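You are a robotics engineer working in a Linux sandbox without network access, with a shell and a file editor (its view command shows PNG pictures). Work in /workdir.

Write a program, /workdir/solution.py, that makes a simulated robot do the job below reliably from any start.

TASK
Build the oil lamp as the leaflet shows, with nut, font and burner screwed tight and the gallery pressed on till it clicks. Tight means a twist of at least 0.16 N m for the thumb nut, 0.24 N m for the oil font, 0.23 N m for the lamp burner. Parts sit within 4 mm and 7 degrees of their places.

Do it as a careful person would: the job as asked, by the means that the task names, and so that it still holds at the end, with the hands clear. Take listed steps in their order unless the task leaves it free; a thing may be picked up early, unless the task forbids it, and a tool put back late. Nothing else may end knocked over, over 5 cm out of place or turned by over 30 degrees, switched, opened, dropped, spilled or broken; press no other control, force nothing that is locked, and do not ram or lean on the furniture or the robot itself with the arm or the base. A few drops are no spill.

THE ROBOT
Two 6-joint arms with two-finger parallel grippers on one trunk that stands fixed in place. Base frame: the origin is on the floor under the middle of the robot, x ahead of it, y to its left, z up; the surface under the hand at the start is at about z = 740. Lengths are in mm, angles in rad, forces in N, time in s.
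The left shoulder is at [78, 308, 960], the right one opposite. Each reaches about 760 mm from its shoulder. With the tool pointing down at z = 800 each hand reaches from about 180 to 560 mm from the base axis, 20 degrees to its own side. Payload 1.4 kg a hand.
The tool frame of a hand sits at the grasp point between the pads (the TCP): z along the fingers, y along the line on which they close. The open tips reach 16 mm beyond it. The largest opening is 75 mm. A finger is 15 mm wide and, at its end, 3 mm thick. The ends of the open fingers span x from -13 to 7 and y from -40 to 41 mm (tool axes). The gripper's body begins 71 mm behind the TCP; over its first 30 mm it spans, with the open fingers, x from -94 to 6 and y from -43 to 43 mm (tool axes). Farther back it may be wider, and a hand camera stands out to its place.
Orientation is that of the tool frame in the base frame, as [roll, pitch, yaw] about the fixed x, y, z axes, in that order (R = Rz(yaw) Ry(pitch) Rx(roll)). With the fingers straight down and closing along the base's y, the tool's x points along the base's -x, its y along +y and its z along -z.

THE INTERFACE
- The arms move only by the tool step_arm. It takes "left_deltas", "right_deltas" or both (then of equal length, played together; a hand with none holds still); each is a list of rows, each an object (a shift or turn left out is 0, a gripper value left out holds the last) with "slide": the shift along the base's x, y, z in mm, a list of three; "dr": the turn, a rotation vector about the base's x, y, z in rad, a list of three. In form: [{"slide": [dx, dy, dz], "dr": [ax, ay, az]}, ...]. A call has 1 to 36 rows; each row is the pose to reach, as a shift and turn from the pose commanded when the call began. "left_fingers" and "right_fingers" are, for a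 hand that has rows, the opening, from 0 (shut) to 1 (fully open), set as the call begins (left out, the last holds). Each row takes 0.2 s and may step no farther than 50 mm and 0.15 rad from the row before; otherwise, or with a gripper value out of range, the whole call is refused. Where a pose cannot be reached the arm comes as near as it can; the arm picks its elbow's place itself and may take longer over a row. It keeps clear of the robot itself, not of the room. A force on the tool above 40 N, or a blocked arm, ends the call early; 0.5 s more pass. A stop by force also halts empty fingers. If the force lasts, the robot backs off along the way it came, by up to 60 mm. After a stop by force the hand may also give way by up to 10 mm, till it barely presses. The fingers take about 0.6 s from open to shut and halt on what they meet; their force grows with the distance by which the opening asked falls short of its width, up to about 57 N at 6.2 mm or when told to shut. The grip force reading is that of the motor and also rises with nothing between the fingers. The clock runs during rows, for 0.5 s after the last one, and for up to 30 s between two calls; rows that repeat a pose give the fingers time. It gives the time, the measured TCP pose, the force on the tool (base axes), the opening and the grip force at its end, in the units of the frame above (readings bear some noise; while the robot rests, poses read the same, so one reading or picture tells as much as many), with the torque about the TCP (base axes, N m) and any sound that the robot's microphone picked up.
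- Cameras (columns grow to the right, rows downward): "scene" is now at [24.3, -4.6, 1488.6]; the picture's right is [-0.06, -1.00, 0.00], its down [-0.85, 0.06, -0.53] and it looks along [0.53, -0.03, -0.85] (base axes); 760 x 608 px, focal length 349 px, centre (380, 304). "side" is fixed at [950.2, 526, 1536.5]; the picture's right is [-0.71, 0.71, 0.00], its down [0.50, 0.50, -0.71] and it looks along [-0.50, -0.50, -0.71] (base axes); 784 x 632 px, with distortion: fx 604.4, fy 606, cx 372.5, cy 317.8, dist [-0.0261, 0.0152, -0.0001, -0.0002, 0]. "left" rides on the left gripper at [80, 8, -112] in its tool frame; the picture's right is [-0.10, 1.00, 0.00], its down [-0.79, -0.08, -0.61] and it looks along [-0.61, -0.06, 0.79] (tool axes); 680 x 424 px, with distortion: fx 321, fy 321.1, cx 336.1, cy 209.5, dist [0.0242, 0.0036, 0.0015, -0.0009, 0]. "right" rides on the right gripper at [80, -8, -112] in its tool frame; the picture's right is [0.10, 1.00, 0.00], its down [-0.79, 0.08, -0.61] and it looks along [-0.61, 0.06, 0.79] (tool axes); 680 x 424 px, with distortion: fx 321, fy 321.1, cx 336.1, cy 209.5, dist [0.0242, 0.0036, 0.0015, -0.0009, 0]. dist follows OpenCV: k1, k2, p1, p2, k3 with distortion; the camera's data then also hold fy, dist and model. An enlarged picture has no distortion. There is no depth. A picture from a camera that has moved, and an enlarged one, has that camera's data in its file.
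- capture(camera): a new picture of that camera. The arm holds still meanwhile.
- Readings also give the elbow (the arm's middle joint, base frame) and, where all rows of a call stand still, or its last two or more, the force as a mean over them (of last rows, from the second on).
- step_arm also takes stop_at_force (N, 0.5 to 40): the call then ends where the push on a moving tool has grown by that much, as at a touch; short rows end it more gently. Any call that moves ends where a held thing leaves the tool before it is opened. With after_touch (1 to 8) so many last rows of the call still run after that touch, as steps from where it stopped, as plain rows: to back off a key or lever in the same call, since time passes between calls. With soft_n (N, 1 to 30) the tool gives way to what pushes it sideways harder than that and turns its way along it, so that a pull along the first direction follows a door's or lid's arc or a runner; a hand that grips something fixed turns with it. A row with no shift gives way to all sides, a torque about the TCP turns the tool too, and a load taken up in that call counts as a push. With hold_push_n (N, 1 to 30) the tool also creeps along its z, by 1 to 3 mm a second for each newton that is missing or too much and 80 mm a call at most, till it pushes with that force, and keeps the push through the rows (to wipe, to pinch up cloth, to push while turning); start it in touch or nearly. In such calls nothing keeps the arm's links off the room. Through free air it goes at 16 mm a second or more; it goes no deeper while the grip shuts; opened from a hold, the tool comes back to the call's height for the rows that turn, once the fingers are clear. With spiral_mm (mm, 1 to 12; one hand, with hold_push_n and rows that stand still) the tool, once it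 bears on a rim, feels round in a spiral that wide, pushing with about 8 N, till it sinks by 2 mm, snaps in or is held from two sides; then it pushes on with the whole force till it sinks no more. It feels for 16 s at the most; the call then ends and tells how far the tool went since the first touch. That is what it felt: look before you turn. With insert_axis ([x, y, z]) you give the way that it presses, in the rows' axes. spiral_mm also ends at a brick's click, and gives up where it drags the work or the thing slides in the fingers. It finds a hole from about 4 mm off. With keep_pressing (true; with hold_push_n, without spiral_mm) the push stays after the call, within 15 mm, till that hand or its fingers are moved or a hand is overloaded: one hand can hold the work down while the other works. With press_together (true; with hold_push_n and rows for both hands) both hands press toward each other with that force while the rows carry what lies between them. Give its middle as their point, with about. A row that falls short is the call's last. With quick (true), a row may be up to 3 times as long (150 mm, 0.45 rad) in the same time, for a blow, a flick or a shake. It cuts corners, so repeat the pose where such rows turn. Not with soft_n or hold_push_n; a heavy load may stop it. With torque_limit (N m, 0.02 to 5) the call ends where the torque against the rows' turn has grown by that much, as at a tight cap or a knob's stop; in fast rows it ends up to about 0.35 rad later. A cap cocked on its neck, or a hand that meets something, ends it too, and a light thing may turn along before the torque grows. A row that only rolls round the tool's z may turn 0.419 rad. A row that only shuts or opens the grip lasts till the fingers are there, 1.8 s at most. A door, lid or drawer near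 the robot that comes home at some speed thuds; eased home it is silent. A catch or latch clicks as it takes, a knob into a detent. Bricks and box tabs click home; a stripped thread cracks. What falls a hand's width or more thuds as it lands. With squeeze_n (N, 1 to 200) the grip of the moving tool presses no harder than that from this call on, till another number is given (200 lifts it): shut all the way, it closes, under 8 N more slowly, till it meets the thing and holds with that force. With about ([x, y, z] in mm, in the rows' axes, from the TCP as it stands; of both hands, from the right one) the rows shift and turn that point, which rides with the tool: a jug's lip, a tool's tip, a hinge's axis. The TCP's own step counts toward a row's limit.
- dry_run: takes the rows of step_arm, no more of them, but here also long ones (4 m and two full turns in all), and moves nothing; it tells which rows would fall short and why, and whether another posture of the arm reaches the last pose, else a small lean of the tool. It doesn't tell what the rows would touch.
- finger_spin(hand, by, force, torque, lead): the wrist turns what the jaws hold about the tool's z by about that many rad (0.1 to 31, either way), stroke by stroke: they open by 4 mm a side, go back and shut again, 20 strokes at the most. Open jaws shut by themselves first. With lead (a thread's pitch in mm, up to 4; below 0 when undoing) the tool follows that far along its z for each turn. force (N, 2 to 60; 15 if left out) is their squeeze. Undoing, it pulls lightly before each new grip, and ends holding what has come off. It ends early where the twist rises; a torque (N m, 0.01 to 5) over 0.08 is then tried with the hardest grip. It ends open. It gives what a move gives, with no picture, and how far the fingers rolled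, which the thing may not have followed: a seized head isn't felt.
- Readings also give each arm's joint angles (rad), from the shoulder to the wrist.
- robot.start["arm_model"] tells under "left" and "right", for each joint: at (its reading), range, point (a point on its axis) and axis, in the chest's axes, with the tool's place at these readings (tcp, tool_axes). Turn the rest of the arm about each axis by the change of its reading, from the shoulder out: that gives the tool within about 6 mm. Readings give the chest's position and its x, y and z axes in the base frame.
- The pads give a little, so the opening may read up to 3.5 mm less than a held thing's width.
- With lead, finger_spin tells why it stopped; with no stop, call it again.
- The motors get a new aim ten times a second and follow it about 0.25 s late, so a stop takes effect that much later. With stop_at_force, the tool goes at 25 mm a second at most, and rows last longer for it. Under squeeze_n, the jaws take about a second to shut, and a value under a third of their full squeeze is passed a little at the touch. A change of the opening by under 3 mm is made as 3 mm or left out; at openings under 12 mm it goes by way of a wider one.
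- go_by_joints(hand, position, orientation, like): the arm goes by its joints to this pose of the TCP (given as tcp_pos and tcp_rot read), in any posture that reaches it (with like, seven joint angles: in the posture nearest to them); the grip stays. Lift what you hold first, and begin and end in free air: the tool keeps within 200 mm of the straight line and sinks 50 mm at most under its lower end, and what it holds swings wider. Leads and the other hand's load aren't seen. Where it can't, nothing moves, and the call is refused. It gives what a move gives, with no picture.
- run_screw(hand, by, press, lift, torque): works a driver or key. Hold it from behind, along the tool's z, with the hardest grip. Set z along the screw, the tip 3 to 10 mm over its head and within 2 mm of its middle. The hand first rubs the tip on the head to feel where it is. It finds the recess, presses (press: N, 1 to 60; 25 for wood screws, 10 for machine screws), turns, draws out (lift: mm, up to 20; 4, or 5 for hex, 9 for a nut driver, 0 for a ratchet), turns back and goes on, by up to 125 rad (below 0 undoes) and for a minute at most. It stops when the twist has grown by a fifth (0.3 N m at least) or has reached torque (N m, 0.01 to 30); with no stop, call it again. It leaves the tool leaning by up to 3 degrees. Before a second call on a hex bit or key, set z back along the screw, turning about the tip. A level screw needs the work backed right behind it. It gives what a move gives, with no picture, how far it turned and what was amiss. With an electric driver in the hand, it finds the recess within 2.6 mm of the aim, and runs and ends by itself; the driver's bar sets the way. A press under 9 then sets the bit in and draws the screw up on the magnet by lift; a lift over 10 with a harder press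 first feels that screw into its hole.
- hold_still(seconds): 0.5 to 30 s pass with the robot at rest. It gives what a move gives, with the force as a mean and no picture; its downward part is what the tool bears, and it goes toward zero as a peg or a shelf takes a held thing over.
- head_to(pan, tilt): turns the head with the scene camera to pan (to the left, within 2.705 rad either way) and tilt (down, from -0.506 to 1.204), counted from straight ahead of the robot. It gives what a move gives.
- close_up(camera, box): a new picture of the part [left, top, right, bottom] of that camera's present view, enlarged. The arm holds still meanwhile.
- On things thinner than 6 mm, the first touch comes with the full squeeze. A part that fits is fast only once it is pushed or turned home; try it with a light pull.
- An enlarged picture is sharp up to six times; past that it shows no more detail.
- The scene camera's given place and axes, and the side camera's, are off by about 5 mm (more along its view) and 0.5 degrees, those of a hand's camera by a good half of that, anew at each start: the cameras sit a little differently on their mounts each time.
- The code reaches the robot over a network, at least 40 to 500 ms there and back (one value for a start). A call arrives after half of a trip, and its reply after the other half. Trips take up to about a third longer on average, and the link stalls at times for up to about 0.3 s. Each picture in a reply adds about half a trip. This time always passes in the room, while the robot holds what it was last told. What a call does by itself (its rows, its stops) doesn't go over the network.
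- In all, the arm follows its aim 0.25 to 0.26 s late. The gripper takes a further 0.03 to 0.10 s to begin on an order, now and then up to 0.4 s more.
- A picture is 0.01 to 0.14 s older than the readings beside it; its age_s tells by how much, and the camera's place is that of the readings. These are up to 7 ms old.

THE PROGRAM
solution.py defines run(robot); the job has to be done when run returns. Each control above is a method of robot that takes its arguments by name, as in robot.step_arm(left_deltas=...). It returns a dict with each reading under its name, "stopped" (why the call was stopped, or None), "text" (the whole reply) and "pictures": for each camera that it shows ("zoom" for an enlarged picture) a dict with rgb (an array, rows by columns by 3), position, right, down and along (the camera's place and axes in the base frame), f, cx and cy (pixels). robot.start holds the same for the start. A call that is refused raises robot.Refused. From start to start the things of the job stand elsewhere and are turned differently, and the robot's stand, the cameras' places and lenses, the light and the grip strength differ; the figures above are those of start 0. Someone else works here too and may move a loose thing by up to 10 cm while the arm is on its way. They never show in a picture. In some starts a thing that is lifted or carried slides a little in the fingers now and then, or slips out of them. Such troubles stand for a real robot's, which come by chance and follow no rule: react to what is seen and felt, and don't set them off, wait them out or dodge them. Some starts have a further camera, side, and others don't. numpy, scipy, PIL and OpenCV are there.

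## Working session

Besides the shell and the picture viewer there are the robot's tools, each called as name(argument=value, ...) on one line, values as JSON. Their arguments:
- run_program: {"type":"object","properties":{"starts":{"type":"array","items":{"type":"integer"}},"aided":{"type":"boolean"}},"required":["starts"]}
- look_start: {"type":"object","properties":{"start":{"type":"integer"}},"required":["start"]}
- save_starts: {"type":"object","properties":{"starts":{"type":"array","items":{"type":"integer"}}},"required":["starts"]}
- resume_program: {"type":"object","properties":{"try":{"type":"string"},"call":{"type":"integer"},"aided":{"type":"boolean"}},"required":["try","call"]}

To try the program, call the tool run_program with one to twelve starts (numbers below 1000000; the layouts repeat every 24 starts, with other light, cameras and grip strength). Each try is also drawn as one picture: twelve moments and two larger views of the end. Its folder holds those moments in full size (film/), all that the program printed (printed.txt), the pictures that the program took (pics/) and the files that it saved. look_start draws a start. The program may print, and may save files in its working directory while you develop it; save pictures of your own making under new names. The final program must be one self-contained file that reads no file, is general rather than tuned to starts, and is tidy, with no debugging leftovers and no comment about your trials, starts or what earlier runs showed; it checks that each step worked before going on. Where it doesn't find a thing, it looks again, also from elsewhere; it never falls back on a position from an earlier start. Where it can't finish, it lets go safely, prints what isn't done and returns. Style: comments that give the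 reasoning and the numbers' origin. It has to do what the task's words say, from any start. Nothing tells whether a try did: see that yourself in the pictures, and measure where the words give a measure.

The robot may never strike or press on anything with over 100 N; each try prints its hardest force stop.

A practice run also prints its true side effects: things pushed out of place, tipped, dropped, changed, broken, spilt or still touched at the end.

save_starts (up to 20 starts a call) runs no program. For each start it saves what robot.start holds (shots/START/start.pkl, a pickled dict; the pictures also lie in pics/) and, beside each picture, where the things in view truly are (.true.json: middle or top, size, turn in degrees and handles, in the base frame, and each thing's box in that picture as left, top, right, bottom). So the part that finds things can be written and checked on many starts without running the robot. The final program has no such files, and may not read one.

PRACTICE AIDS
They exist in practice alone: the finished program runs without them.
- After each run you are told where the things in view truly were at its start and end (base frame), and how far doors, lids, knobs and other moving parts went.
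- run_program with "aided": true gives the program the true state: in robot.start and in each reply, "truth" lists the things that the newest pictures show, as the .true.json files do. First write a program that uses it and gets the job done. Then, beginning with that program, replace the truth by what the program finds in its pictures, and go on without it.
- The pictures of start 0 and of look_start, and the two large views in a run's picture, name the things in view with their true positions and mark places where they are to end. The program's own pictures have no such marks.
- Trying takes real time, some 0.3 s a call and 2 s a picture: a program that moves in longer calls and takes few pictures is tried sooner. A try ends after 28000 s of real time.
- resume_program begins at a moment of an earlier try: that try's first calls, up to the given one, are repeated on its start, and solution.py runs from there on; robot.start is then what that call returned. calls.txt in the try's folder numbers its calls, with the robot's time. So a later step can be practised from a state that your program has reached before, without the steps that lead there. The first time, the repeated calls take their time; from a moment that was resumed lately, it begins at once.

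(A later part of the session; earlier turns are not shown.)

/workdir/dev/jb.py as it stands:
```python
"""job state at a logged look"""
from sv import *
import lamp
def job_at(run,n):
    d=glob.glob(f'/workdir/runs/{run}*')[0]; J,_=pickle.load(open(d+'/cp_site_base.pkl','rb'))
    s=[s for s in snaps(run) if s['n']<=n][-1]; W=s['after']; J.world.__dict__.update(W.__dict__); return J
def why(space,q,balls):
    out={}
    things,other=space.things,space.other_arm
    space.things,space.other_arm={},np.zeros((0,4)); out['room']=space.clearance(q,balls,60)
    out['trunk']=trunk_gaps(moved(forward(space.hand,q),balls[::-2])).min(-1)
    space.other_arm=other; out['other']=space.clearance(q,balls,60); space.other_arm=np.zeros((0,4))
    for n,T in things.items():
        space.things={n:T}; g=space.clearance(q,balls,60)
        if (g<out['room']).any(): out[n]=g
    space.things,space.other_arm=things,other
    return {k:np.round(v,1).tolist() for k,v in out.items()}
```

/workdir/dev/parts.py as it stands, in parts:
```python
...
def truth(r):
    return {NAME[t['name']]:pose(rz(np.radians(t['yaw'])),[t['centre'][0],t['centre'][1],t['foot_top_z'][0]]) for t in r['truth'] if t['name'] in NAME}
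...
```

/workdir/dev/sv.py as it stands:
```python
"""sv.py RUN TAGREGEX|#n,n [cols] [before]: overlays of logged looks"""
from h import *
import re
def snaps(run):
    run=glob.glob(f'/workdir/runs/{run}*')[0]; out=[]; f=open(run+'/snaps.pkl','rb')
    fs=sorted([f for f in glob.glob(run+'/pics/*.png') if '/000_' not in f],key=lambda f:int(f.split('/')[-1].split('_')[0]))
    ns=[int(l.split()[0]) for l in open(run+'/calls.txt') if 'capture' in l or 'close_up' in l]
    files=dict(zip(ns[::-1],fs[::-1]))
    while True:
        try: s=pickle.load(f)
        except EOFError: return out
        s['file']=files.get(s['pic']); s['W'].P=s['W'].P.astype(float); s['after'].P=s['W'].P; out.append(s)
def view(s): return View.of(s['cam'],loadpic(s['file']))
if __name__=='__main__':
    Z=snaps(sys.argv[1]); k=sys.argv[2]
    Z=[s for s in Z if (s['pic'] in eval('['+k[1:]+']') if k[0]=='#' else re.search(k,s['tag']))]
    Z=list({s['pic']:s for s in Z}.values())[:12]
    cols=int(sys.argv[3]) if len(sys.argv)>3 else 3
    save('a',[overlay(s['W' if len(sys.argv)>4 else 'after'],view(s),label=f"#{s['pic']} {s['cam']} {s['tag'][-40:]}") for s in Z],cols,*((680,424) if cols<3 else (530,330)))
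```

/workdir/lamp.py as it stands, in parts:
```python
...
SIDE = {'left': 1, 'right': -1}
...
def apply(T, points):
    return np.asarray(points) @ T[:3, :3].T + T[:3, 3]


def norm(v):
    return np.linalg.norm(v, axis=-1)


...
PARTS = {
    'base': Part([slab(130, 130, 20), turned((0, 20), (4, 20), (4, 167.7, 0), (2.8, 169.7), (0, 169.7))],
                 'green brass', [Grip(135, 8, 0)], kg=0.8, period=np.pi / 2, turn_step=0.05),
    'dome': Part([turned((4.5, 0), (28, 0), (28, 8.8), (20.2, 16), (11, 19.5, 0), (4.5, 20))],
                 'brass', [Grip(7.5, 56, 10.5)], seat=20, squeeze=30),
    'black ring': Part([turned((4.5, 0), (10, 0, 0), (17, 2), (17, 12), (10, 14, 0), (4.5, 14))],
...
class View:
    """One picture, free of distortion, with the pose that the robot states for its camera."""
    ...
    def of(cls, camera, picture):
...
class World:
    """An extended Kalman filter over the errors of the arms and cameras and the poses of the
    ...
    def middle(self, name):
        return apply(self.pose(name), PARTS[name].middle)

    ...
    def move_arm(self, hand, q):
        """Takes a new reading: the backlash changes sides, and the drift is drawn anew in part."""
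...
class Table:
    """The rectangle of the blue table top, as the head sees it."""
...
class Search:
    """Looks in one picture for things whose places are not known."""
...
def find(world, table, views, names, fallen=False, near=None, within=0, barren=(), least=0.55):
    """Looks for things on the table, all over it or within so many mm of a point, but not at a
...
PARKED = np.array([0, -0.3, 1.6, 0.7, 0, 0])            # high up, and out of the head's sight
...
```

View /workdir/pics/a.png

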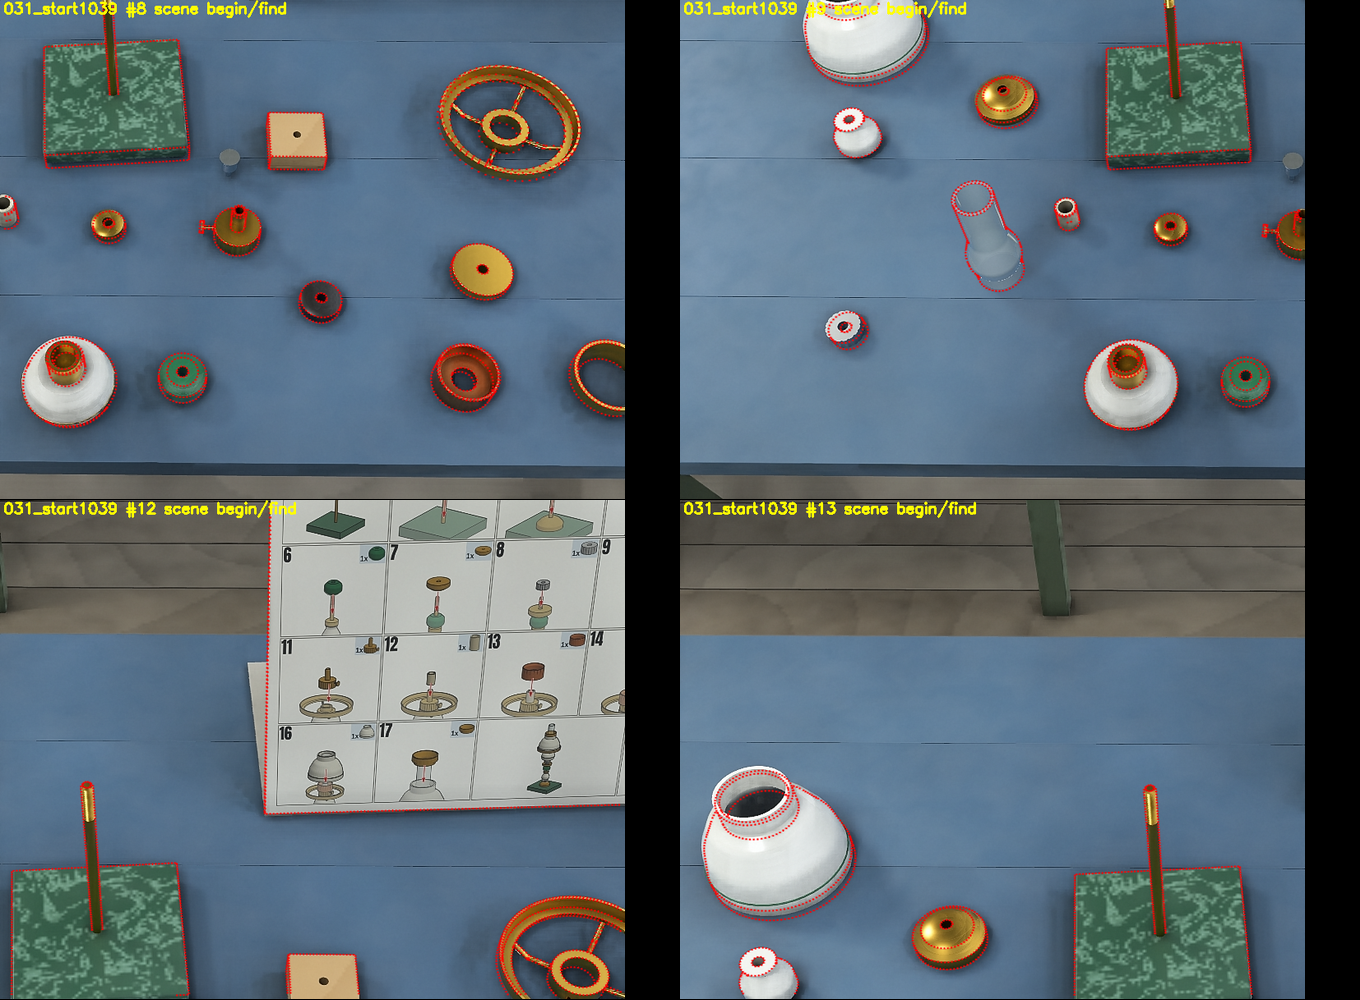

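```bash
cd /workdir; cat src/3_vision.py src/6_space.py
```

```text
# ---------------------------------------------------------------------------- pictures

class View:
    """One picture, free of distortion, with the pose that the robot states for its camera."""

    def __init__(self, camera, stated, f, c, rgb):
        self.camera, self.stated, self.f, self.c, self.rgb = camera, stated, f, c, rgb
        self.size = np.array(rgb.shape[1::-1])
        self.smaller = {}

    @classmethod
    def of(cls, camera, picture):
        axes = np.array([picture['right'], picture['down'], picture['along']]).T
        f = np.array([picture['f'], picture.get('fy', picture['f'])])
        c = np.array([picture['cx'], picture['cy']]) - 0.5      # pixel 0 spans 0 to 1
        rgb = np.ascontiguousarray(picture['rgb'])
        if 'dist' in picture:
            rgb = cv2.undistort(rgb, np.array([[f[0], 0, c[0]], [0, f[1], c[1]], [0, 0, 1]]),
                                np.array(picture['dist'], float))
        return cls(camera, pose(Rotation.from_matrix(axes).as_matrix(), picture['position']), f, c, rgb)

    def coarse(self, part, depth):
        """A copy so small that a search may turn a part that far off in steps of its turn_step:
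        its ends then move by 3.6 pixels, about the width of an edge."""
        level = round(np.log(part.reach * part.turn_step * self.f[0] / max(depth, 60) / 3.6) / np.log(1.5))
        if level > 0 and level not in self.smaller:
            size = (self.size / 1.5 ** level).astype(int)
            scale = size / self.size
            self.smaller[level] = View(self.camera, self.stated, self.f * scale, (self.c + 0.5) * scale - 0.5,
                                       cv2.resize(self.rgb, size.tolist(), interpolation=cv2.INTER_AREA))
        return self.smaller.get(level, self)

    def project(self, X):
        return X[..., :2] / np.maximum(X[..., 2:], 1) * self.f + self.c

    def inside(self, X, border=4):
        uv = self.project(X)
        return (X[..., 2] > 20) & ((uv > border) & (uv < self.size - 1 - border)).all(-1)

    def sample(self, image, X):
        u, v = np.round(self.project(X)).astype(int).clip(0, self.size - 1).T
        return image[v, u]

    @cached_property
    def gradient(self):
        """Of the logarithm, so that shade doesn't weaken an edge, in units of the grain."""
        image = cv2.GaussianBlur(np.log(self.rgb.astype(np.float32) + 40), (0, 0), 0.9)
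        gx, gy = cv2.Sobel(image, -1, 1, 0, scale=1 / 8), cv2.Sobel(image, -1, 0, 1, scale=1 / 8)
        grain = max(float(np.median(norm(gx[::3, ::3]))), 0.002)
        return gx / grain, gy / grain

    @cached_property
    def edge_maps(self):
        """For 12 directions, how surely an edge faces that way, from 0 to 255, a little spread."""
        gx, gy = self.gradient
        xx, xy, yy = (gx * gx).sum(2), (gx * gy).sum(2), (gy * gy).sum(2)
        maps = []
        for a in np.arange(12) * np.pi / 12:
            c, s = float(np.cos(a)), float(np.sin(a))
            share = (c * c * xx + 2 * c * s * xy + s * s * yy) / (xx + yy + 9)
            maps.append(cv2.convertScaleAbs(cv2.GaussianBlur(np.square(np.square(share)), (0, 0), 1.3), alpha=255))
        maps = np.array(maps)
        maps[:, [0, -1]] = maps[:, :, [0, -1]] = 0
        return maps


def unhidden(X, pieces):
    """Which of the points no piece hides; all in the camera's frame."""
    seen = np.ones(len(X), bool)
    for shape, T in pieces:
        centre = apply(T, shape.centre)
        near = seen & (norm(np.cross(unit(X), centre)) < shape.reach)
        if near.any():
            back = inv(T)
            seen[near] = ~shape.hides(apply(back, X[near]), back[:3, 3])
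    return seen


def placed(pieces, T):
    return [(shape, T @ P) for shape, P in pieces]


class Outline:
    """The lines of some pieces that a view should show: points X in the camera's frame, and the
    lines' normals in the picture. The thing is at T, and others may hide it."""

    def __init__(self, view, pieces, T, others=(), most=150):
        self.view, self.T = view, T
        pieces = placed(pieces, T)
        spacing = 4 * max(norm(T[:3, 3]), 60) / view.f[0]      # 4 pixels
        found = []
        for shape, P in pieces:
            X, tangent, normal = shape.edges(inv(P)[:3, 3], spacing)
            found.append((apply(P, X), tangent @ P[:3, :3].T, normal @ P[:3, :3].T))
        X, tangent, normal = [np.vstack(column) for column in zip(*found)]
        keep = np.flatnonzero(view.inside(X))
        keep = keep[::len(keep) // (2 * most) + 1]
        keep = keep[unhidden(X[keep] + 0.15 * normal[keep], pieces + list(others))]
        self.X = X[keep]
        self.uv = view.project(self.X)
        run = unit(view.project(self.X + 0.05 * tangent[keep]) - self.uv)
        self.normal = np.c_[run[:, 1], -run[:, 0]]

    def __len__(self):
        return len(self.X)

    def scan(self, shifts, maps=None):
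        """How well the outline lies on edges after each of many shifts in space."""
        maps = self.view.edge_maps if maps is None else maps
        width, height = self.view.size
        X, shifts = self.X.astype(np.float32), shifts.astype(np.float32)
        scale = 1 / np.maximum(X[:, 2] + shifts[:, 2:], 1)
        u, v = [((X[:, k] + shifts[:, k, None]) * scale * float(self.view.f[k]) + float(self.view.c[k] + 0.5))
                .clip(0, self.view.size[k] - 1).astype(np.int32) for k in (0, 1)]
        facing = np.round(np.arctan2(self.normal[:, 1], self.normal[:, 0]) * 12 / np.pi).astype(int) % 12
        return maps.take((facing * height + v) * width + u).mean(1) / 255

    def slopes(self, X, normal):
        """Pixels along the normals per nudge of the thing."""
        a = normal * self.view.f / X[:, 2:]
        g = np.c_[a, -(a * X[:, :2]).sum(1) / X[:, 2]]
        return np.c_[np.cross(X - self.T[:3, 3], g), g]

    def match(self, tolerance):
        """Pairs each point with the edge across it, within about so many pixels. Gives the share
        of points that have one, and the normal equations of the nudge that lays them on it."""
        tolerance = max(tolerance, 0.12 * self.view.f[0] / norm(self.T[:3, 3]))     # the profiles' error
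        reach = np.ceil(2.2 * tolerance) + 1
        offsets = np.arange(-reach, reach + 1)
        at = (self.uv[:, None] + offsets[:, None] * self.normal[:, None]).astype(np.float32)
        gx, gy = [cv2.remap(g, at[..., 0], at[..., 1], cv2.INTER_LINEAR) for g in self.view.gradient]
        nx, ny = self.normal[:, 0, None, None], self.normal[:, 1, None, None]
        across, askew = norm(gx * nx + gy * ny), norm(gy * nx - gx * ny)[:, 1:-1]
        left, mid, right = across[:, :-2], across[:, 1:-1], across[:, 2:]
        peak = (mid > left) & (mid >= right) & (mid > 2.2) & (askew < 0.45 * mid + 0.7)
        vertex = offsets[1:-1] + 0.5 * (left - right) / np.minimum(left - 2 * mid + right, -1e-6)
        miss = np.where(peak, vertex, 0)
        weight = peak * mid / (mid + 4) * np.exp(-0.5 * (miss / tolerance) ** 2)
        best = np.arange(len(self)), weight.argmax(1)
        miss, weight = miss[best], weight[best]
        # Neighbours err alike, so an outline counts as 60 points at the most.
        A = self.slopes(self.X, self.normal)
        weighted = A.T * weight / (max(0.6, tolerance / 2) ** 2 * max(1, len(self) / 60))
        return (weight > 0.25).mean(), weighted @ A, weighted @ miss

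    def doubt(self):
        """However sharp a fit, the shapes and lenses leave its nudge this covariance. Depth
        comes from the breadth, which is off by 0.1 mm, so it is poor for a thin thing."""
        middle = self.X.mean(0)
        breadth = np.sqrt(np.linalg.eigvalsh(np.cov(self.uv.T))[0] + 1) * middle[2] / self.view.f[0]
        along = np.r_[0, 0, 0, middle * (0.002 + 0.1 / breadth)]
        return np.diag([0.002] * 3 + [0.1] * 3) ** 2 + np.outer(along, along)


TOLERANCES = (5, 3.5, 2.5, 1.8, 1.3, 1.0)       # pixels, from a rough start to a close fit
FEWEST_POINTS = 14
SEEN = 0.5      # a thing in its place has 0.7 to 0.95 of its outline on edges, a chance fit under 0.4


def fitting(shares):
    return sum(share > SEEN for share in shares.values())


# ---------------------------------------------------------------------------- room to move

def finger_balls():
    """Balls (x, y, z, radius) that fill a finger whose pad lies at y = 0."""
    balls = []
    for z in (14.2, 9, 4, -2, -9, -17, -26, -36, -47, -58):
        r = np.interp(z, *FINGER_SECTIONS[:, :2].T) / 2
        back = np.interp(z, [-50, -30, -18, 0, 16], [-90, -45, -30, -15, -5])       # with its slide
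        balls += [(x, r, z, r) for x in np.linspace(back + r, 7 - r, int((7 - back) / max(5, 1.7 * r)) + 1)]
    return np.array(balls)


FINGER_BALLS = finger_balls()
# The palm, the wrist's motor and the bar that carries the camera.
BODY_BALLS = np.vstack([grid(np.linspace(-81, -7, 6), np.linspace(-30, 30, 5), [-84], [15]),
                        grid([-44], [0], [-115, -140, -166], [34]),
                        [(x, 0, -105 - 0.17 * x, 11) for x in range(0, 80, 15)]])
# Balls along the arm, as shares of the way from one of its bends to the next.
ARM_BEND = np.array([0] * 4 + [1] + [2] * 5 + [3] * 2 + [4])
ARM_SHARE = np.array([0, 0.25, 0.5, 0.75, 0, 0, 0.2, 0.4, 0.6, 0.8, 0, 0.5, 0.75])[:, None]
SWING = np.array([550, 450, 400, 260, 200, 130])        # about the mm that the hand sweeps per rad
PARKED = np.array([0, -0.3, 1.6, 0.7, 0, 0])            # high up, and out of the head's sight


def moved(T, balls):
    return joined(balls[..., :3] @ np.swapaxes(T[..., :3, :3], -1, -2) + T[..., None, :3, 3], balls[..., 3])


def hand_balls(world, hand, width):
    finger = FINGER_BALLS + [0, width / 2, 0, 0]
    camera = joined(world.mount[hand][:3, 3] + [7, 0, -10], 21)
    return np.vstack([finger, finger * [1, -1, 1, 1], BODY_BALLS, camera])


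def part_balls(name, T):
    return moved(T, joined(PARTS[name].skin[:, :3], 1))


def arm_balls(joints, axes):
    corners = bends(joints, axes)
    return joined(corners[..., ARM_BEND, :] * (1 - ARM_SHARE) + corners[..., ARM_BEND + 1, :] * ARM_SHARE, 50)


def trunk_gaps(balls):
    """To the robot's shelf, its arms' pedestals and its mast. It stays 29 mm away from them by
    itself, and would cut short a move that comes nearer; 6 mm more allow for the arm's errors."""
    x, y, z, r = np.moveaxis(np.abs(balls), -1, 0)
    shelf = np.sqrt((x - 150).clip(0) ** 2 + (y - 430).clip(0) ** 2 + (z - 830).clip(0) ** 2)
    pedestal = np.hypot((np.hypot(x - 60, y - 300) - 55).clip(0), (z - 1010).clip(0))
    return np.minimum(np.minimum(shelf, pedestal), np.hypot(x, y) - 40) - r - 35


def part_gaps(part, T, balls, far, pieces=None):
    """For each row of balls, its least gap to a part at T; gaps over far don't matter."""
    pieces, gaps = pieces or part.pieces, np.full(balls.shape[:-1], float(far))
    x, y, z = apply(T, part.middle)
    span = part.reach + far + balls[..., 3]
    near = (np.abs(balls[..., 0] - x) < span) & (np.abs(balls[..., 1] - y) < span) & (balls[..., 2] - z < span)
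    if near.any():
        X = balls[near]
        gaps[near] = np.min([shape.gap(apply(inv(T @ P), X[:, :3])) for shape, P in pieces], 0) - X[:, 3]
    return gaps.min(-1)


class Space:
    """What one arm has to keep clear of, but for the things or the arm named in skip."""

    def __init__(self, world, table, hand, skip=()):
        self.world, self.table, self.hand = world, table, hand
        self.foot, self.error = world.foot(hand), world.joint_error(hand, world.q[hand])[0]
        self.things = {name: world.pose(name) for name in world.local
                       if name not in skip and world.parent[name] != hand}
        self.other_arm = np.zeros((0, 4))
        if OTHER[hand] not in skip:
            self.make_way(world.q[OTHER[hand]])

    def make_way(self, reading):
        """Keeps clear of the other arm in a posture."""
        other = OTHER[self.hand]
        tool, *arm = linkage(other, reading + self.world.joint_error(other, reading)[0])
        rough_hand = np.array([(-5, 0, -10, 55), (-45, 0, -70, 70), (-44, 0, -150, 45), (75, 0, -118, 45)])
        load = [joined(apply(self.world.local[name], PARTS[name].middle), PARTS[name].reach)
                for name in self.world.borne_by(other)]
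        balls = np.vstack([moved(tool, np.vstack([rough_hand, *load])), arm_balls(*arm)])
        self.other_arm = np.vstack([self.other_arm, moved(self.world.foot(other), balls)])

    def readings(self, tools):
        return inverse(self.hand, inv(self.foot) @ tools) - self.error

    def clearance(self, readings, balls, far, grazing=False):
        """The least gap to anything in each posture, for the arm and these balls on its tool.
        When grazing, the table counts only if more than the very fingertips touch it."""
        q = readings.reshape(-1, 6)
        tools, *arm = linkage(self.hand, q + self.error)
        balls_now = np.concatenate([moved(self.foot @ tools, balls), moved(self.foot, arm_balls(*arm))], 1)
        z, r = balls_now[..., 2] - TABLE, balls_now[..., 3]
        gaps = np.where((z - 1.3 * r).min(1) > -2.5, far, -1) if grazing else (z - r).min(1)
        # A railing with tall posts runs 45 mm beyond the table's right edge. On the left there
        # is only another table, of which nothing is known.
        across = (balls_now[..., :2] - self.table.T[:2, 3]) @ self.table.T[:2, 1]
        gaps = np.minimum(gaps, (self.table.half[1] + np.minimum(25 + across, 80 - across) - r).min(1))
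        low, high = balls_now.min(1)[:, :3] - 50, balls_now.max(1)[:, :3] + 50
        for name, T in self.things.items():
            middle = apply(T, PARTS[name].middle)
            near = norm(middle - middle.clip(low, high)) < PARTS[name].reach + far
            if near.any():
                gaps[near] = np.minimum(gaps[near], part_gaps(PARTS[name], T, balls_now[near], far))
        if len(self.other_arm):
            few = balls_now[:, ::-3]
            apart = cdist(few[..., :3].reshape(-1, 3), self.other_arm[:, :3]) - self.other_arm[:, 3]
            gaps = np.minimum(gaps, (apart.min(1).reshape(len(q), -1) - few[..., 3]).min(1))
        trunk = trunk_gaps(moved(forward(self.hand, q), balls[::-2])).min(1)       # its margin is in it
        gaps = np.where(trunk < 0, np.minimum(gaps, trunk), gaps)
        return gaps.clip(None, far).reshape(readings.shape[:-1])

    def room(self, tools, balls, far=6):
        """The least gap along each of some short moves: tools holds their steps as its first
        axis. Moves that can't be reached get -1."""
        readings = self.readings(tools)
        gaps = np.where(in_range(readings).all(0), far, -1.0)
        for step in readings:
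            still_free = gaps > 0
            if still_free.any():
                gaps[still_free] = np.minimum(gaps[still_free], self.clearance(step[still_free], balls, far, True))
        return gaps

    def merit(self, tools, balls, heights):
        """Of coming down on each of the tool poses through some heights: for a wide gap, a
        straight wrist and an elbow that has reach to spare."""
        paths = np.array([up(height) @ tools for height in heights])
        gaps, q = self.room(paths, balls), self.readings(paths)
        strain = 2 * norm(q[0, ..., 4:]) + 10 * (CRANK + 0.6 - q[..., 2].min(0)).clip(0)
        return np.where(gaps > 0.5, gaps - strain, -np.inf)

    def route(self, start, goal, balls, margin):
        """Postures that lead to the goal in straight joint moves, or None. It is the shortest
        way over some poses above and behind both ends, whose legs are checked as they come up."""
        ends = np.array([start, goal])
        rng, nodes = np.random.default_rng(0), [ends]
        for q in ends:
            rise, back, tip = grid([0, 40, 90, 150, 260], [0, 70, 160], [0, 0.4]).T
            tools = shift(np.outer(back, -rz(q[0])[:, 0])) @ up(rise) @ forward(self.hand, q)
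            tools[:, :3, :3] = rz(q[0]) @ ry(-tip) @ rz(-q[0]) @ tools[:, :3, :3]
            nodes += [inverse(self.hand, tools[1:]), q + rng.normal(0, 70, (12, 6)) / SWING,
                      [np.r_[q[0], PARKED[1:]]]]
        nodes = np.vstack(nodes + [PARKED])
        gaps = self.clearance(nodes, balls, margin)
        nodes = np.vstack([ends, nodes[2:][in_range(nodes[2:]) & (gaps[2:] > 0.7 * margin)]])

        def free(a, b):
            q = np.linspace(a, b, int(np.abs((b - a) * SWING).sum() / 16) + 3)
            # An end may lie nearer to something; the full margin is due 200 mm from it.
            due = gaps[:2] - 1.5 + np.abs((q[:, None] - ends) * SWING).sum(2) * margin / 200
            due = due.min(1).clip(None, 0.7 * margin)
            return all((self.clearance(q[k::3], balls, margin) >= due[k::3]).all() for k in range(3))

        cost, checked = cdist(nodes * SWING, nodes * SWING) + 40, set()
        for _ in range(250):
            before = dijkstra(cost, indices=1, return_predecessors=True)[1]
            if before[0] < 0:
                break
            path = [0]
            while path[-1] != 1:
                path.append(before[path[-1]])
            for leg in zip(path, path[1:]):
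                if leg not in checked and not free(*nodes[list(leg)]):
                    cost[leg] = cost[leg[::-1]] = np.inf
                    break
                checked.add(leg)
            else:
                return nodes[path[1:]]
        return None

    def viewpoints(self, point, distances, elevations, margin):
        """Postures from which the hand's camera sees a point above its fingers, each with its
        (azimuth from the point, distance, elevation, roll)."""
        choices = grid(np.arange(-np.pi, np.pi, 0.2), distances, elevations, [0, 0.7, -0.7, 1.4, -1.4])
        azimuth, far, elevation, roll = choices.T
        sight = lean(azimuth + np.pi, np.pi / 2 - elevation)
        R = sight @ rz(roll) @ ry(0.33)         # the fingertips show 0.56 rad off the tool's z
        q = self.readings(pose(R, point - far[:, None] * sight[..., 2] - R @ self.world.mount[self.hand][:3, 3]))
        good = in_range(q, 0.12) & (np.abs(q[:, 0]) < 1.7)
        if good.any():
            good[good] = self.clearance(q[good], hand_balls(self.world, self.hand, 75), margin) >= margin
        return q[good], choices[good]
```

```bash
cd /workdir/dev; cat > t13.py <<'E'
"""initial survey on stored tiles, with errors against the truth"""
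from jb import *
import time,json,lamp
def V(n,cam):
    j=json.load(open(n[:-4]+'.json')); j['rgb']=cv2.cvtColor(cv2.imread(n),cv2.COLOR_BGR2RGB); return View.of(cam,j)
verbose=len(sys.argv)>2
if verbose:
    old=Search.quality
    def q(s,name,T):
        r=old(s,name,T)
        if name in sys.argv[2:]: print('   ',name,round(float(r),2),apply(T,PARTS[name].middle).round())
        return r
    Search.quality=q
for d in sorted(glob.glob(f'/workdir/runs/{sys.argv[1]}/pics/')):
    fs=[f for f in sorted(glob.glob(d+'???_*.png')) if '/000_' not in f]
    f=open(d+'../snaps.pkl','rb'); truth={}
    for _ in range(9): truth=pickle.load(f)['truth']
    W=World(MOUNT)
    for h in SIDE: W.move_arm(h,PARKED.copy()); W.width[h]=75
    whole=V(fs[0],'scene'); tb=Table(whole)
    find(W,tb,[whole],['leaflet'],least=0.3)
    r=find(W,tb,[V(f,'scene') for f in fs[1:9]],[n for n in PARTS if n!='leaflet'])
    print(d[14:-6],'lost',[n for n in PARTS if n not in W.local],'wrong',[n for n in W.local if n in truth and norm(W.middle(n)-truth[n]['centre'])>30],{k:round(float(v),2) for k,v in r.items() if v<0.72},flush=True)
E
python t13.py 031_start1039 spreader wick
```

```text
    wick 1.0 [501. 140. 752.]
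    wick 0.31 [551. -58. 752.]
    wick 0.41 [ 744. -613.  752.]
    wick 0.25 [487. 135. 752.]
    spreader 0.82 [499. 139. 754.]
    spreader 0.81 [549. -57. 754.]
    spreader 0.57 [485. 135. 754.]
    spreader 0.43 [381. 303. 754.]
    wick 1.0 [501. 140. 752.]
    spreader 0.94 [499. 139. 754.]
031_start1039 lost [] wrong ['spreader'] {}
```

```bash
cd /workdir; awk '$1>=125 && $1<=182' runs/031_start1037/log.txt | grep -v 'scene survey' | cut -c1-250; echo; awk '$1>=92 && $1<=110' runs/031_start1040/log.txt | cut -c1-250
```

```text
 125   233 LOOK#125 left add/fetch/take/pick/check/close_look/look shade:0.77 dome:0.90 chimn:0.75 wick:0.70 nut:0.92 burne:0.74 | max move (0.4, 'dome')
 126   235   mv l 4 add/fetch/take/pick/grasp/settle/glide/follow/send/call F [0.  1.1 0.5] Mz 0.0 w 72.3 0.1
 126   235   settled 1 [-0.4 -0.2 -1.1] bias [-0.7 -2.3  1.6 -2.9  0.1  0.3]
 127   236   mv l 3 add/fetch/take/pick/grasp/fingers/follow/send/call F [-3.9  2.8  1.7] Mz -0.08 w 55.1 27.7
 127   236 HELD dome [0.1 0.1 0.8] [ 0.3  0.1 -0.2] err [ 5.8 -0.8  0.2] tilt 0.0/0
 128   238   mv l 4 add/fetch/lift/glide/follow/send/call F [-0.2 -0.9 -5.6] Mz 0.08 w 55.1 27.8
 129   238 LOOK#129 left add/fetch/check_hold shade:0.91 chimn:0.62 nut:0.93 brass:0.79 burne:0.64 dome:0.89 | max move (0.7, 'dome')
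 130   242   mv l 17 add/put_on/bring_near/travel/sweep/follow/send/call F [ 2.1  0.2 -2.6] Mz 0.01 w 55.1 27.5
 131   242 LOOK#131 scene add/put_on/check/look leafl:0.96 shade:0.90 holde:0.80 block:0.86 font:0.95 crown:0.86 stem:0.95 cup:0.96 galle:0.88 chimn:0.68 sprea:0.84 black:0.84 base:0.47 | max move (0.1, 'shade')
 132   247   mv l 18 add/put_on/travel/sweep/follow/send/call F [-0.1  0.   0.1] Mz -0.07 w 55.1 27.1
 133   250   mv r 10 add/put_on/watch/travel/sweep/follow/send/call F [2.9 2.2 2.3] Mz -0.08 w 74.9 0.0
 134   250 LOOK#134 right add/put_on/watch/check/look leafl:0.88 shade:0.66 holde:0.77 block:0.94 font:0.76 crown:0.83 chimn:0.64 brass:0.68 burne:0.28 bead:0.50 base:0.36 dome:0.71 | max move (1.2, 'dome') | dome [ -2.9   1.5 181.2] [ 0.2 -0.6]
 135   250 LOOK#135 scene add/put_on/watch/check/close_look/look shade:0.85 | max move (0.1, 'shade')
 136   250 LOOK#136 left add/put_on/check_hold leafl:0.96 holde:0.86 block:0.97 crown:0.83 cup:0.93 galle:0.93 base:0.59 dome:0.83 | max move (0.8, 'base') | dome [ -2.7   1.2 181.2] [-0.7 -0.3]
 137   250 LOOK#137 right add/put_on/look_twice/look shade:0.73 font:0.89 burne:0.50 bead:0.72 base:0.05 dome:0.82 | max move (1.1, 'burner') | dome [ -2.7   1.1 181.2] [-0.7 -0.4]
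 138   250 LOOK#138 left add/put_on/look_twice/look leafl:0.97 holde:0.81 block:0.96 crown:0.81 cup:0.94 galle:0.93 base:0.54 dome:0.86 | max move (0.2, 'base') | dome [ -2.8   1.2 181.2] [-0.7 -0.3]
 139   254   mv l 1 add/put_on/glide/follow/send/call F [ 0.8 -1.3  1. ] Mz 0.02 w 55.1 27.7
 140   254 LOOK#140 right add/put_on/line_up/look_twice/look shade:0.74 font:0.90 burne:0.52 bead:0.71 base:0.01 dome:0.81 | max move (0.4, 'dome') | dome [ -2.1   2.7 173.8] [ 0.4 -0.6]
 141   254 LOOK#141 left add/put_on/line_up/look_twice/look leafl:0.97 holde:0.70 block:0.95 crown:0.82 cup:0.91 galle:0.92 base:0.65 dome:0.89 | max move (0.6, 'dome') | dome [ -2.1   2.9 173.7] [ 0.5 -0.5]
 142   256   mv l 1 add/put_on/line_up/settle/glide/follow/send/call F [0.4 1.1 0.4] Mz 0.0 w 55.1 27.5
 143   256   mv l 1 add/put_on/line_up/settle/glide/follow/send/call F [ 1.3  0.6 -1. ] Mz 0.04 w 55.1 27.6
 144   257   mv l 1 add/put_on/line_up/settle/glide/follow/send/call F [-0.8  0.9 -0.9] Mz -0.04 w 55.1 27.6
 145   258   mv l 1 add/put_on/line_up/settle/glide/follow/send/call F [ 1.1 -0.5 -0.1] Mz -0.03 w 55.1 26.6
 146   259   mv l 1 add/put_on/line_up/settle/glide/follow/send/call F [-3.   2.3 -2.8] Mz -0.01 w 55.1 27.0
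 147   260   mv l 1 add/put_on/line_up/settle/glide/follow/send/call F [-0.5 -0.2 -2. ] Mz 0.0 w 55.1 27.4
 147   260   settled 6 [ 0.6 -0.6  0.5] bias [ 0.9 -2.4 -4.4 -9.   1.3 -0.2]
 148   262   mv l 4 add/put_on/glide/follow/send/call F [-0.1  0.   2.3] Mz 0.03 w 55.1 27.5
 149   262 LOOK#149 right add/put_on/look_twice/look shade:0.68 font:0.88 burne:0.48 bead:0.71 base:0.01 dome:0.79 | max move (0.2, 'dome') | dome [  1.6  -1.9 168.7] [-0.3  0.4]
 150   262 LOOK#150 left add/put_on/look_twice/look leafl:0.96 holde:0.81 block:0.95 crown:0.77 cup:0.91 galle:0.89 base:0.50 dome:0.88 | max move (0.9, 'base') | dome [  1.4  -1.2 168.7] [-0.3  0.5]
 151   264   mv l 2 add/put_on/glide/follow/send/call F [-0.1 -0.5 -2.8] Mz 0.02 w 55.1 27.6
 152   264 LOOK#152 right add/put_on/line_up/look_twice/look shade:0.80 font:0.89 burne:0.59 bead:0.73 base:0.44 dome:0.79 | max move (0.3, 'dome') | dome [  1.1  -0.3 173.8] [-0.2 -0.1]
 153   264 LOOK#153 left add/put_on/line_up/look_twice/look leafl:0.96 holde:0.84 block:0.95 crown:0.78 cup:0.93 galle:0.91 base:0.55 dome:0.86 | max move (0.4, 'dome') | dome [  1.5  -0.  173.5] [-0.1  0.1]
 154   266   mv l 1 add/put_on/line_up/settle/glide/follow/send/call F [ 0.7 -0.9  1.3] Mz -0.04 w 55.1 27.3
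 155   266   mv l 1 add/put_on/line_up/settle/glide/follow/send/call F [-1.5  2.2 -2. ] Mz -0.03 w 55.1 27.4
 155   266   settled 2 [-0.  -0.3 -0.1] bias [ 2.7 -2.4 -3.  -9.3  2.8 -0.7]
 156   268   mv l 5 add/put_on/glide/follow/send/call F [0.8 0.  3.4] Mz -0.03 w 55.1 27.3
 157   268 LOOK#157 right add/put_on/look_twice/look shade:0.80 font:0.88 burne:0.49 bead:0.70 base:0.45 dome:0.79 | max move (0.5, 'dome') | dome [  1.3  -1.5 168.8] [-0.4  0.4]
 158   268 LOOK#158 left add/put_on/look_twice/look leafl:0.97 holde:0.83 block:0.96 crown:0.73 cup:0.92 galle:0.90 base:0.49 dome:0.86 | max move (0.3, 'dome') | dome [  1.8  -0.7 168.9] [-0.3  0.4]
 158   268 !!!! Trouble: the dome and the lamp are not where they should be. @ add/put_on/look_twice
 159   270   mv l 2 free_hands/lift/glide/follow/send/call F [ 1.4 -1.8 -1.8] Mz 0.04 w 55.1 26.8
 160   275   mv l 21 free_hands/set_down/travel/sweep/follow/send/call F [-1.8  0.   1.6] Mz -0.02 w 55.1 27.4
 161   277   mv l 6 free_hands/set_down/settle/glide/follow/send/call F [ 0.5 -1.1  0.1] Mz 0.0 w 55.1 27.1
 161   277   settled 1 [ 0.6 -1.   0.2] bias [ 2.8 -2.  -4.1 -8.6  3.3  0.6]
 162   279   mv l 4 free_hands/set_down/glide/follow/send/call F [-5.2  1.   3.4] Mz 0.06 w 55.1 26.6
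 163   280   mv l 2 free_hands/set_down/release/follow/send/call F [-0.3 -1.   0.3] Mz -0.01 w 55.1 27.8
 164   281   mv l 3 free_hands/set_down/release/fingers/follow/send/call F [ 0.7 -0.5 -0.4] Mz 0.03 w 72.0 0.0
 165   283   mv l 4 free_hands/set_down/back_off/glide/follow/send/call F [ 5.3 -3.3 -2.6] Mz 0.08 w 72.0 0.1
 166   286   mv l 12 free_hands/set_down/survey/park/travel/sweep/follow/send/call F [-0.7 -1.  -3.6] Mz 0.08 w 72.0 0.1
 167   289   mv r 10 free_hands/set_down/survey/park/travel/sweep/follow/send/call F [ 2.9 -0.8  4.3] Mz 0.06 w 74.9 0.0
 175   289 LOOK#168 scene free_hands/set_down/survey holde:0.88 crown:0.97 cup:0.84 galle:0.78 sprea:0.77 black:0.96 | max move (0.3, 'gallery')
 175   289 LOOK#169 scene free_hands/set_down/survey holde:0.87 block:0.97 font:0.98 crown:0.93 stem:0.98 cup:0.85 galle:0.79 sprea:0.82 burne:0.57 base:0.64 | max move (7.0, 'base')
 175   289 LOOK#170 scene free_hands/set_down/survey shade:1.00 font:0.97 stem:0.99 chimn:0.84 wick:0.98 nut:0.90 brass:0.92 burne:0.69 bead:0.77 base:0.44 | max move (0.8, 'shade')
 175   289 LOOK#171 scene free_hands/set_down/survey shade:1.00 chimn:0.83 wick:0.94 nut:0.88 brass:0.92 bead:0.86 | max move (0.0, 'wick')
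 175   289 LOOK#172 scene free_hands/set_down/survey leafl:0.92 holde:0.90 | max move (0.1, 'leaflet')
 175   289 LOOK#173 scene free_hands/set_down/survey leafl:0.99 holde:0.86 block:1.00 font:0.93 | max move (0.2, 'block')
 175   289 LOOK#174 scene free_hands/set_down/survey leafl:1.00 shade:0.94 font:0.95 burne:0.71 bead:0.92 | max move (0.2, 'shade')
 175   289 LOOK#175 scene free_hands/set_down/survey shade:0.96 bead:0.87 | max move (0.1, 'shade')
 175   289 LOOK#168 scene free_hands/set_down/survey/seek/find  | max move 
 175   289 LOOK#169 scene free_hands/set_down/survey/seek/find dome:0.88 | max move (0.1, 'dome')
 175   289 LOOK#170 scene free_hands/set_down/survey/seek/find  | max move 
 175   289 LOOK#171 scene free_hands/set_down/survey/seek/find  | max move 
 175   289 LOOK#172 scene free_hands/set_down/survey/seek/find  | max move 
 175   289 LOOK#173 scene free_hands/set_down/survey/seek/find  | max move 
 175   289 LOOK#174 scene free_hands/set_down/survey/seek/find  | max move 
 175   289 LOOK#175 scene free_hands/set_down/survey/seek/find  | max move 
 175   289 FIND free_hands/set_down/survey/seek ['dome'] {'dome': (0.87, 'err [ 4.5 -2.3 -0. ] tilt 0.0/0')}
 176   298   mv l 9 free_hands/set_down/survey/seek/examine/peer/view_from/travel/sweep/follow/send/call F [5.4 0.1 2. ] Mz -0.08 w 74.9 0.0
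 177   298 LOOK#177 left free_hands/set_down/survey/seek/examine/peer/look leafl:0.94 shade:0.86 holde:0.79 block:0.88 font:0.90 crown:0.90 sprea:0.78 burne:0.64 bead:0.59 base:0.47 | max move (0.6, 'base')
 178   298 GUESS#178 dome free_hands/set_down/survey/seek/examine [467.5 187.7 750. ] cpu 4 [(0.94, 0, 740.0), (0.88, 1, None), (0.88, 1, None), (0.88, 1, None), (0.86, 179, None), (0.86, 179, None)] true [463.0, 190.0, 750.0] 0
 179   306   mv l 14 free_hands/set_down/survey/seek/examine/peer/view_from/travel/sweep/follow/send/call F [-8.   4.3  0.1] Mz -0.08 w 74.9 0.1
 180   306 LOOK#180 left free_hands/set_down/survey/seek/examine/peer/look shade:0.89 font:0.92 chimn:0.64 burne:0.55 bead:0.56 | max move (0.1, 'chimney')
 181   306   confirm#181 0.92 tilt 0>0 740.0 [467.8 187.6 750. ]
 181   306   confirm#181 0.94 tilt 1>1 None [468.  188.1 749. ]
 181   306   confirm#181 0.94 tilt 1>1 None [468.  188.1 749. ]
 181   306   confirm#181 0.94 tilt 1>1 None [468.  188.1 749. ]
 181   306   confirm#181 0.87 tilt 180>179 None [468.  188.3 737.5]
 181   306   confirm#181 0.87 tilt 180>179 None [468.  188.3 737.5]
 181   306   confirm#181 0.87 tilt 177>179 None [468.  188.3 737.5]
 181   306   confirm#181 0.26 tilt 85>89 None [491.3 193.1 723.6]
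 181   306   confirm#181 0.30 tilt 84>92 None [490.2 192.4 724.6]
 181   306   confirm#181 0.11 tilt 164>172 None [494.4 188.9 709.1]
 181   306   confirm#181 0.59 tilt 180>180 740.0 [467.5 186.7 750. ]
 181   306   confirm#181 0.29 tilt 70>72 None [487.6 187.2 738.1]
 181   306 LOOK#181 left free_hands/set_down/survey/seek/examine dome:0.92 | max move (0.1, 'dome')
 181   306 EXAMINED dome True err [ 4.7 -2.4 -0. ] tilt 0.0/0 [463.0, 190.0, 750.0]
 182   311   mv l 14 survey/park/travel/sweep/follow/send/call F [ 2.4 -2.1  4.1] Mz 0.06 w 74.9 0.1

  92   153   mv l 11 add/fetch/take/pick/travel/sweep/follow/send/call F [-5.8  9.3  0.5] Mz 0.09 w 50.4 0.0
  93   153 LOOK#93 left add/fetch/take/pick/check/look leafl:0.87 holde:0.79 block:0.85 crown:0.92 galle:0.84 black:0.91 | max move (0.4, 'black ring')
  94   154   mv l 3 add/fetch/take/pick/settle/glide/follow/send/call F [ 0.3 -0.2  0.6] Mz 0.02 w 50.4 0.1
  95   155   mv l 3 add/fetch/take/pick/settle/glide/follow/send/call F [ 0.1 -0.1  0.8] Mz -0.01 w 50.4 0.0
  95   155   settled 2 [-1.8  3.8 -7.2] bias [ 0.3 -2.3 -6.9  0.1  1.7  1.9]
  96   156   mv l 3 add/fetch/take/pick/glide/follow/send/call F [ 0.4 -1.8  2.2] Mz 0.05 w 50.4 0.2
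  97   156 LOOK#97 left add/fetch/take/pick/check/close_look/look holde:0.67 crown:0.98 galle:1.00 black:0.98 | max move (0.2, 'black ring')
  98   158   mv l 5 add/fetch/take/pick/grasp/settle/glide/follow/send/call F [ 3.5 -7.  -0.5] Mz 0.06 w 50.4 0.0
  99   159   mv l 2 add/fetch/take/pick/grasp/settle/glide/follow/send/call F [ 0.2 -1.4 -0.1] Mz 0.05 w 50.4 0.2
 100   160   mv l 1 add/fetch/take/pick/grasp/settle/glide/follow/send/call F [-4.   5.   0.4] Mz 0.01 w 50.4 0.1
 101   161   mv l 1 add/fetch/take/pick/grasp/settle/glide/follow/send/call F [ 0.4 -1.4  0.9] Mz 0.05 w 50.4 0.1
 102   162   mv l 1 add/fetch/take/pick/grasp/settle/glide/follow/send/call F [ 0.4 -0.4  0.7] Mz 0.02 w 50.4 0.0
 103   162   mv l 1 add/fetch/take/pick/grasp/settle/glide/follow/send/call F [ 1.5 -1.6 -0.9] Mz 0.05 w 50.4 0.0
 103   162   settled 6 [-1.2 -0.5 -0.2] bias [ 0.9  4.5 -4.2  0.   0.9  1.9]
 104   164   mv l 3 add/fetch/take/pick/grasp/fingers/follow/send/call F [ 3.1 -5.5  0.1] Mz 0.0 w 32.2 28.0
 104   164 HELD black ring [ 0.9 -0.  -0.2] [-0.   0.4  0. ] err [2.4 0.7 0.3] tilt 0.0/0
 105   165   mv l 4 add/fetch/lift/glide/follow/send/call F [ 0.7 -0.8 -1.3] Mz 0.0 w 32.4 0.1
 106   165 LOOK#106 left add/fetch/check_hold leafl:1.00 holde:0.85 crown:0.97 galle:0.70 black:0.27 | max move (1.2, 'black ring')
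 106   165 LOOK#106 left add/fetch/check_hold/try_out black:0.47 | max move (0.0, 'black ring')
 106   165 LOOK#106 left add/fetch/check_hold/try_out black:0.42 | max move (0.0, 'black ring')
 106   165 LOOK#106 left add/fetch/check_hold/try_out black:0.44 | max move (0.0, 'black ring')
 106   165 LOOK#106 left add/fetch/check_hold leafl:1.00 holde:0.84 crown:0.96 galle:0.72 black:0.28 | max move (0.0, 'leaflet')
 106   165 !!!! Trouble: the black ring is not to be seen in the fingers. @ add/fetch/check_hold
 107   167   mv l 1 free_hands/lift/glide/follow/send/call F [-0.5  0.6  0.1] Mz -0.02 w 0.0 44.4 stopped in row 1 (left hand): the held thing left the tool; the commanded pose is now the measured one
 108   168 !!!! Trouble: the left arm stopped: stopped in row 1 (left hand): the held thing left the tool; the commanded pose is now the measured one. @ free_hands/lift/glide/follow/send
 109   169   mv l 2 free_hands/release/follow/send/call F [ 0.  -0.1  0. ] Mz -0.03 w 0.0 43.8
 110   170   mv l 3 free_hands/release/fingers/follow/send/call F [-0.8 -1.3  0.6] Mz 0.0 w 17.0 0.2
```

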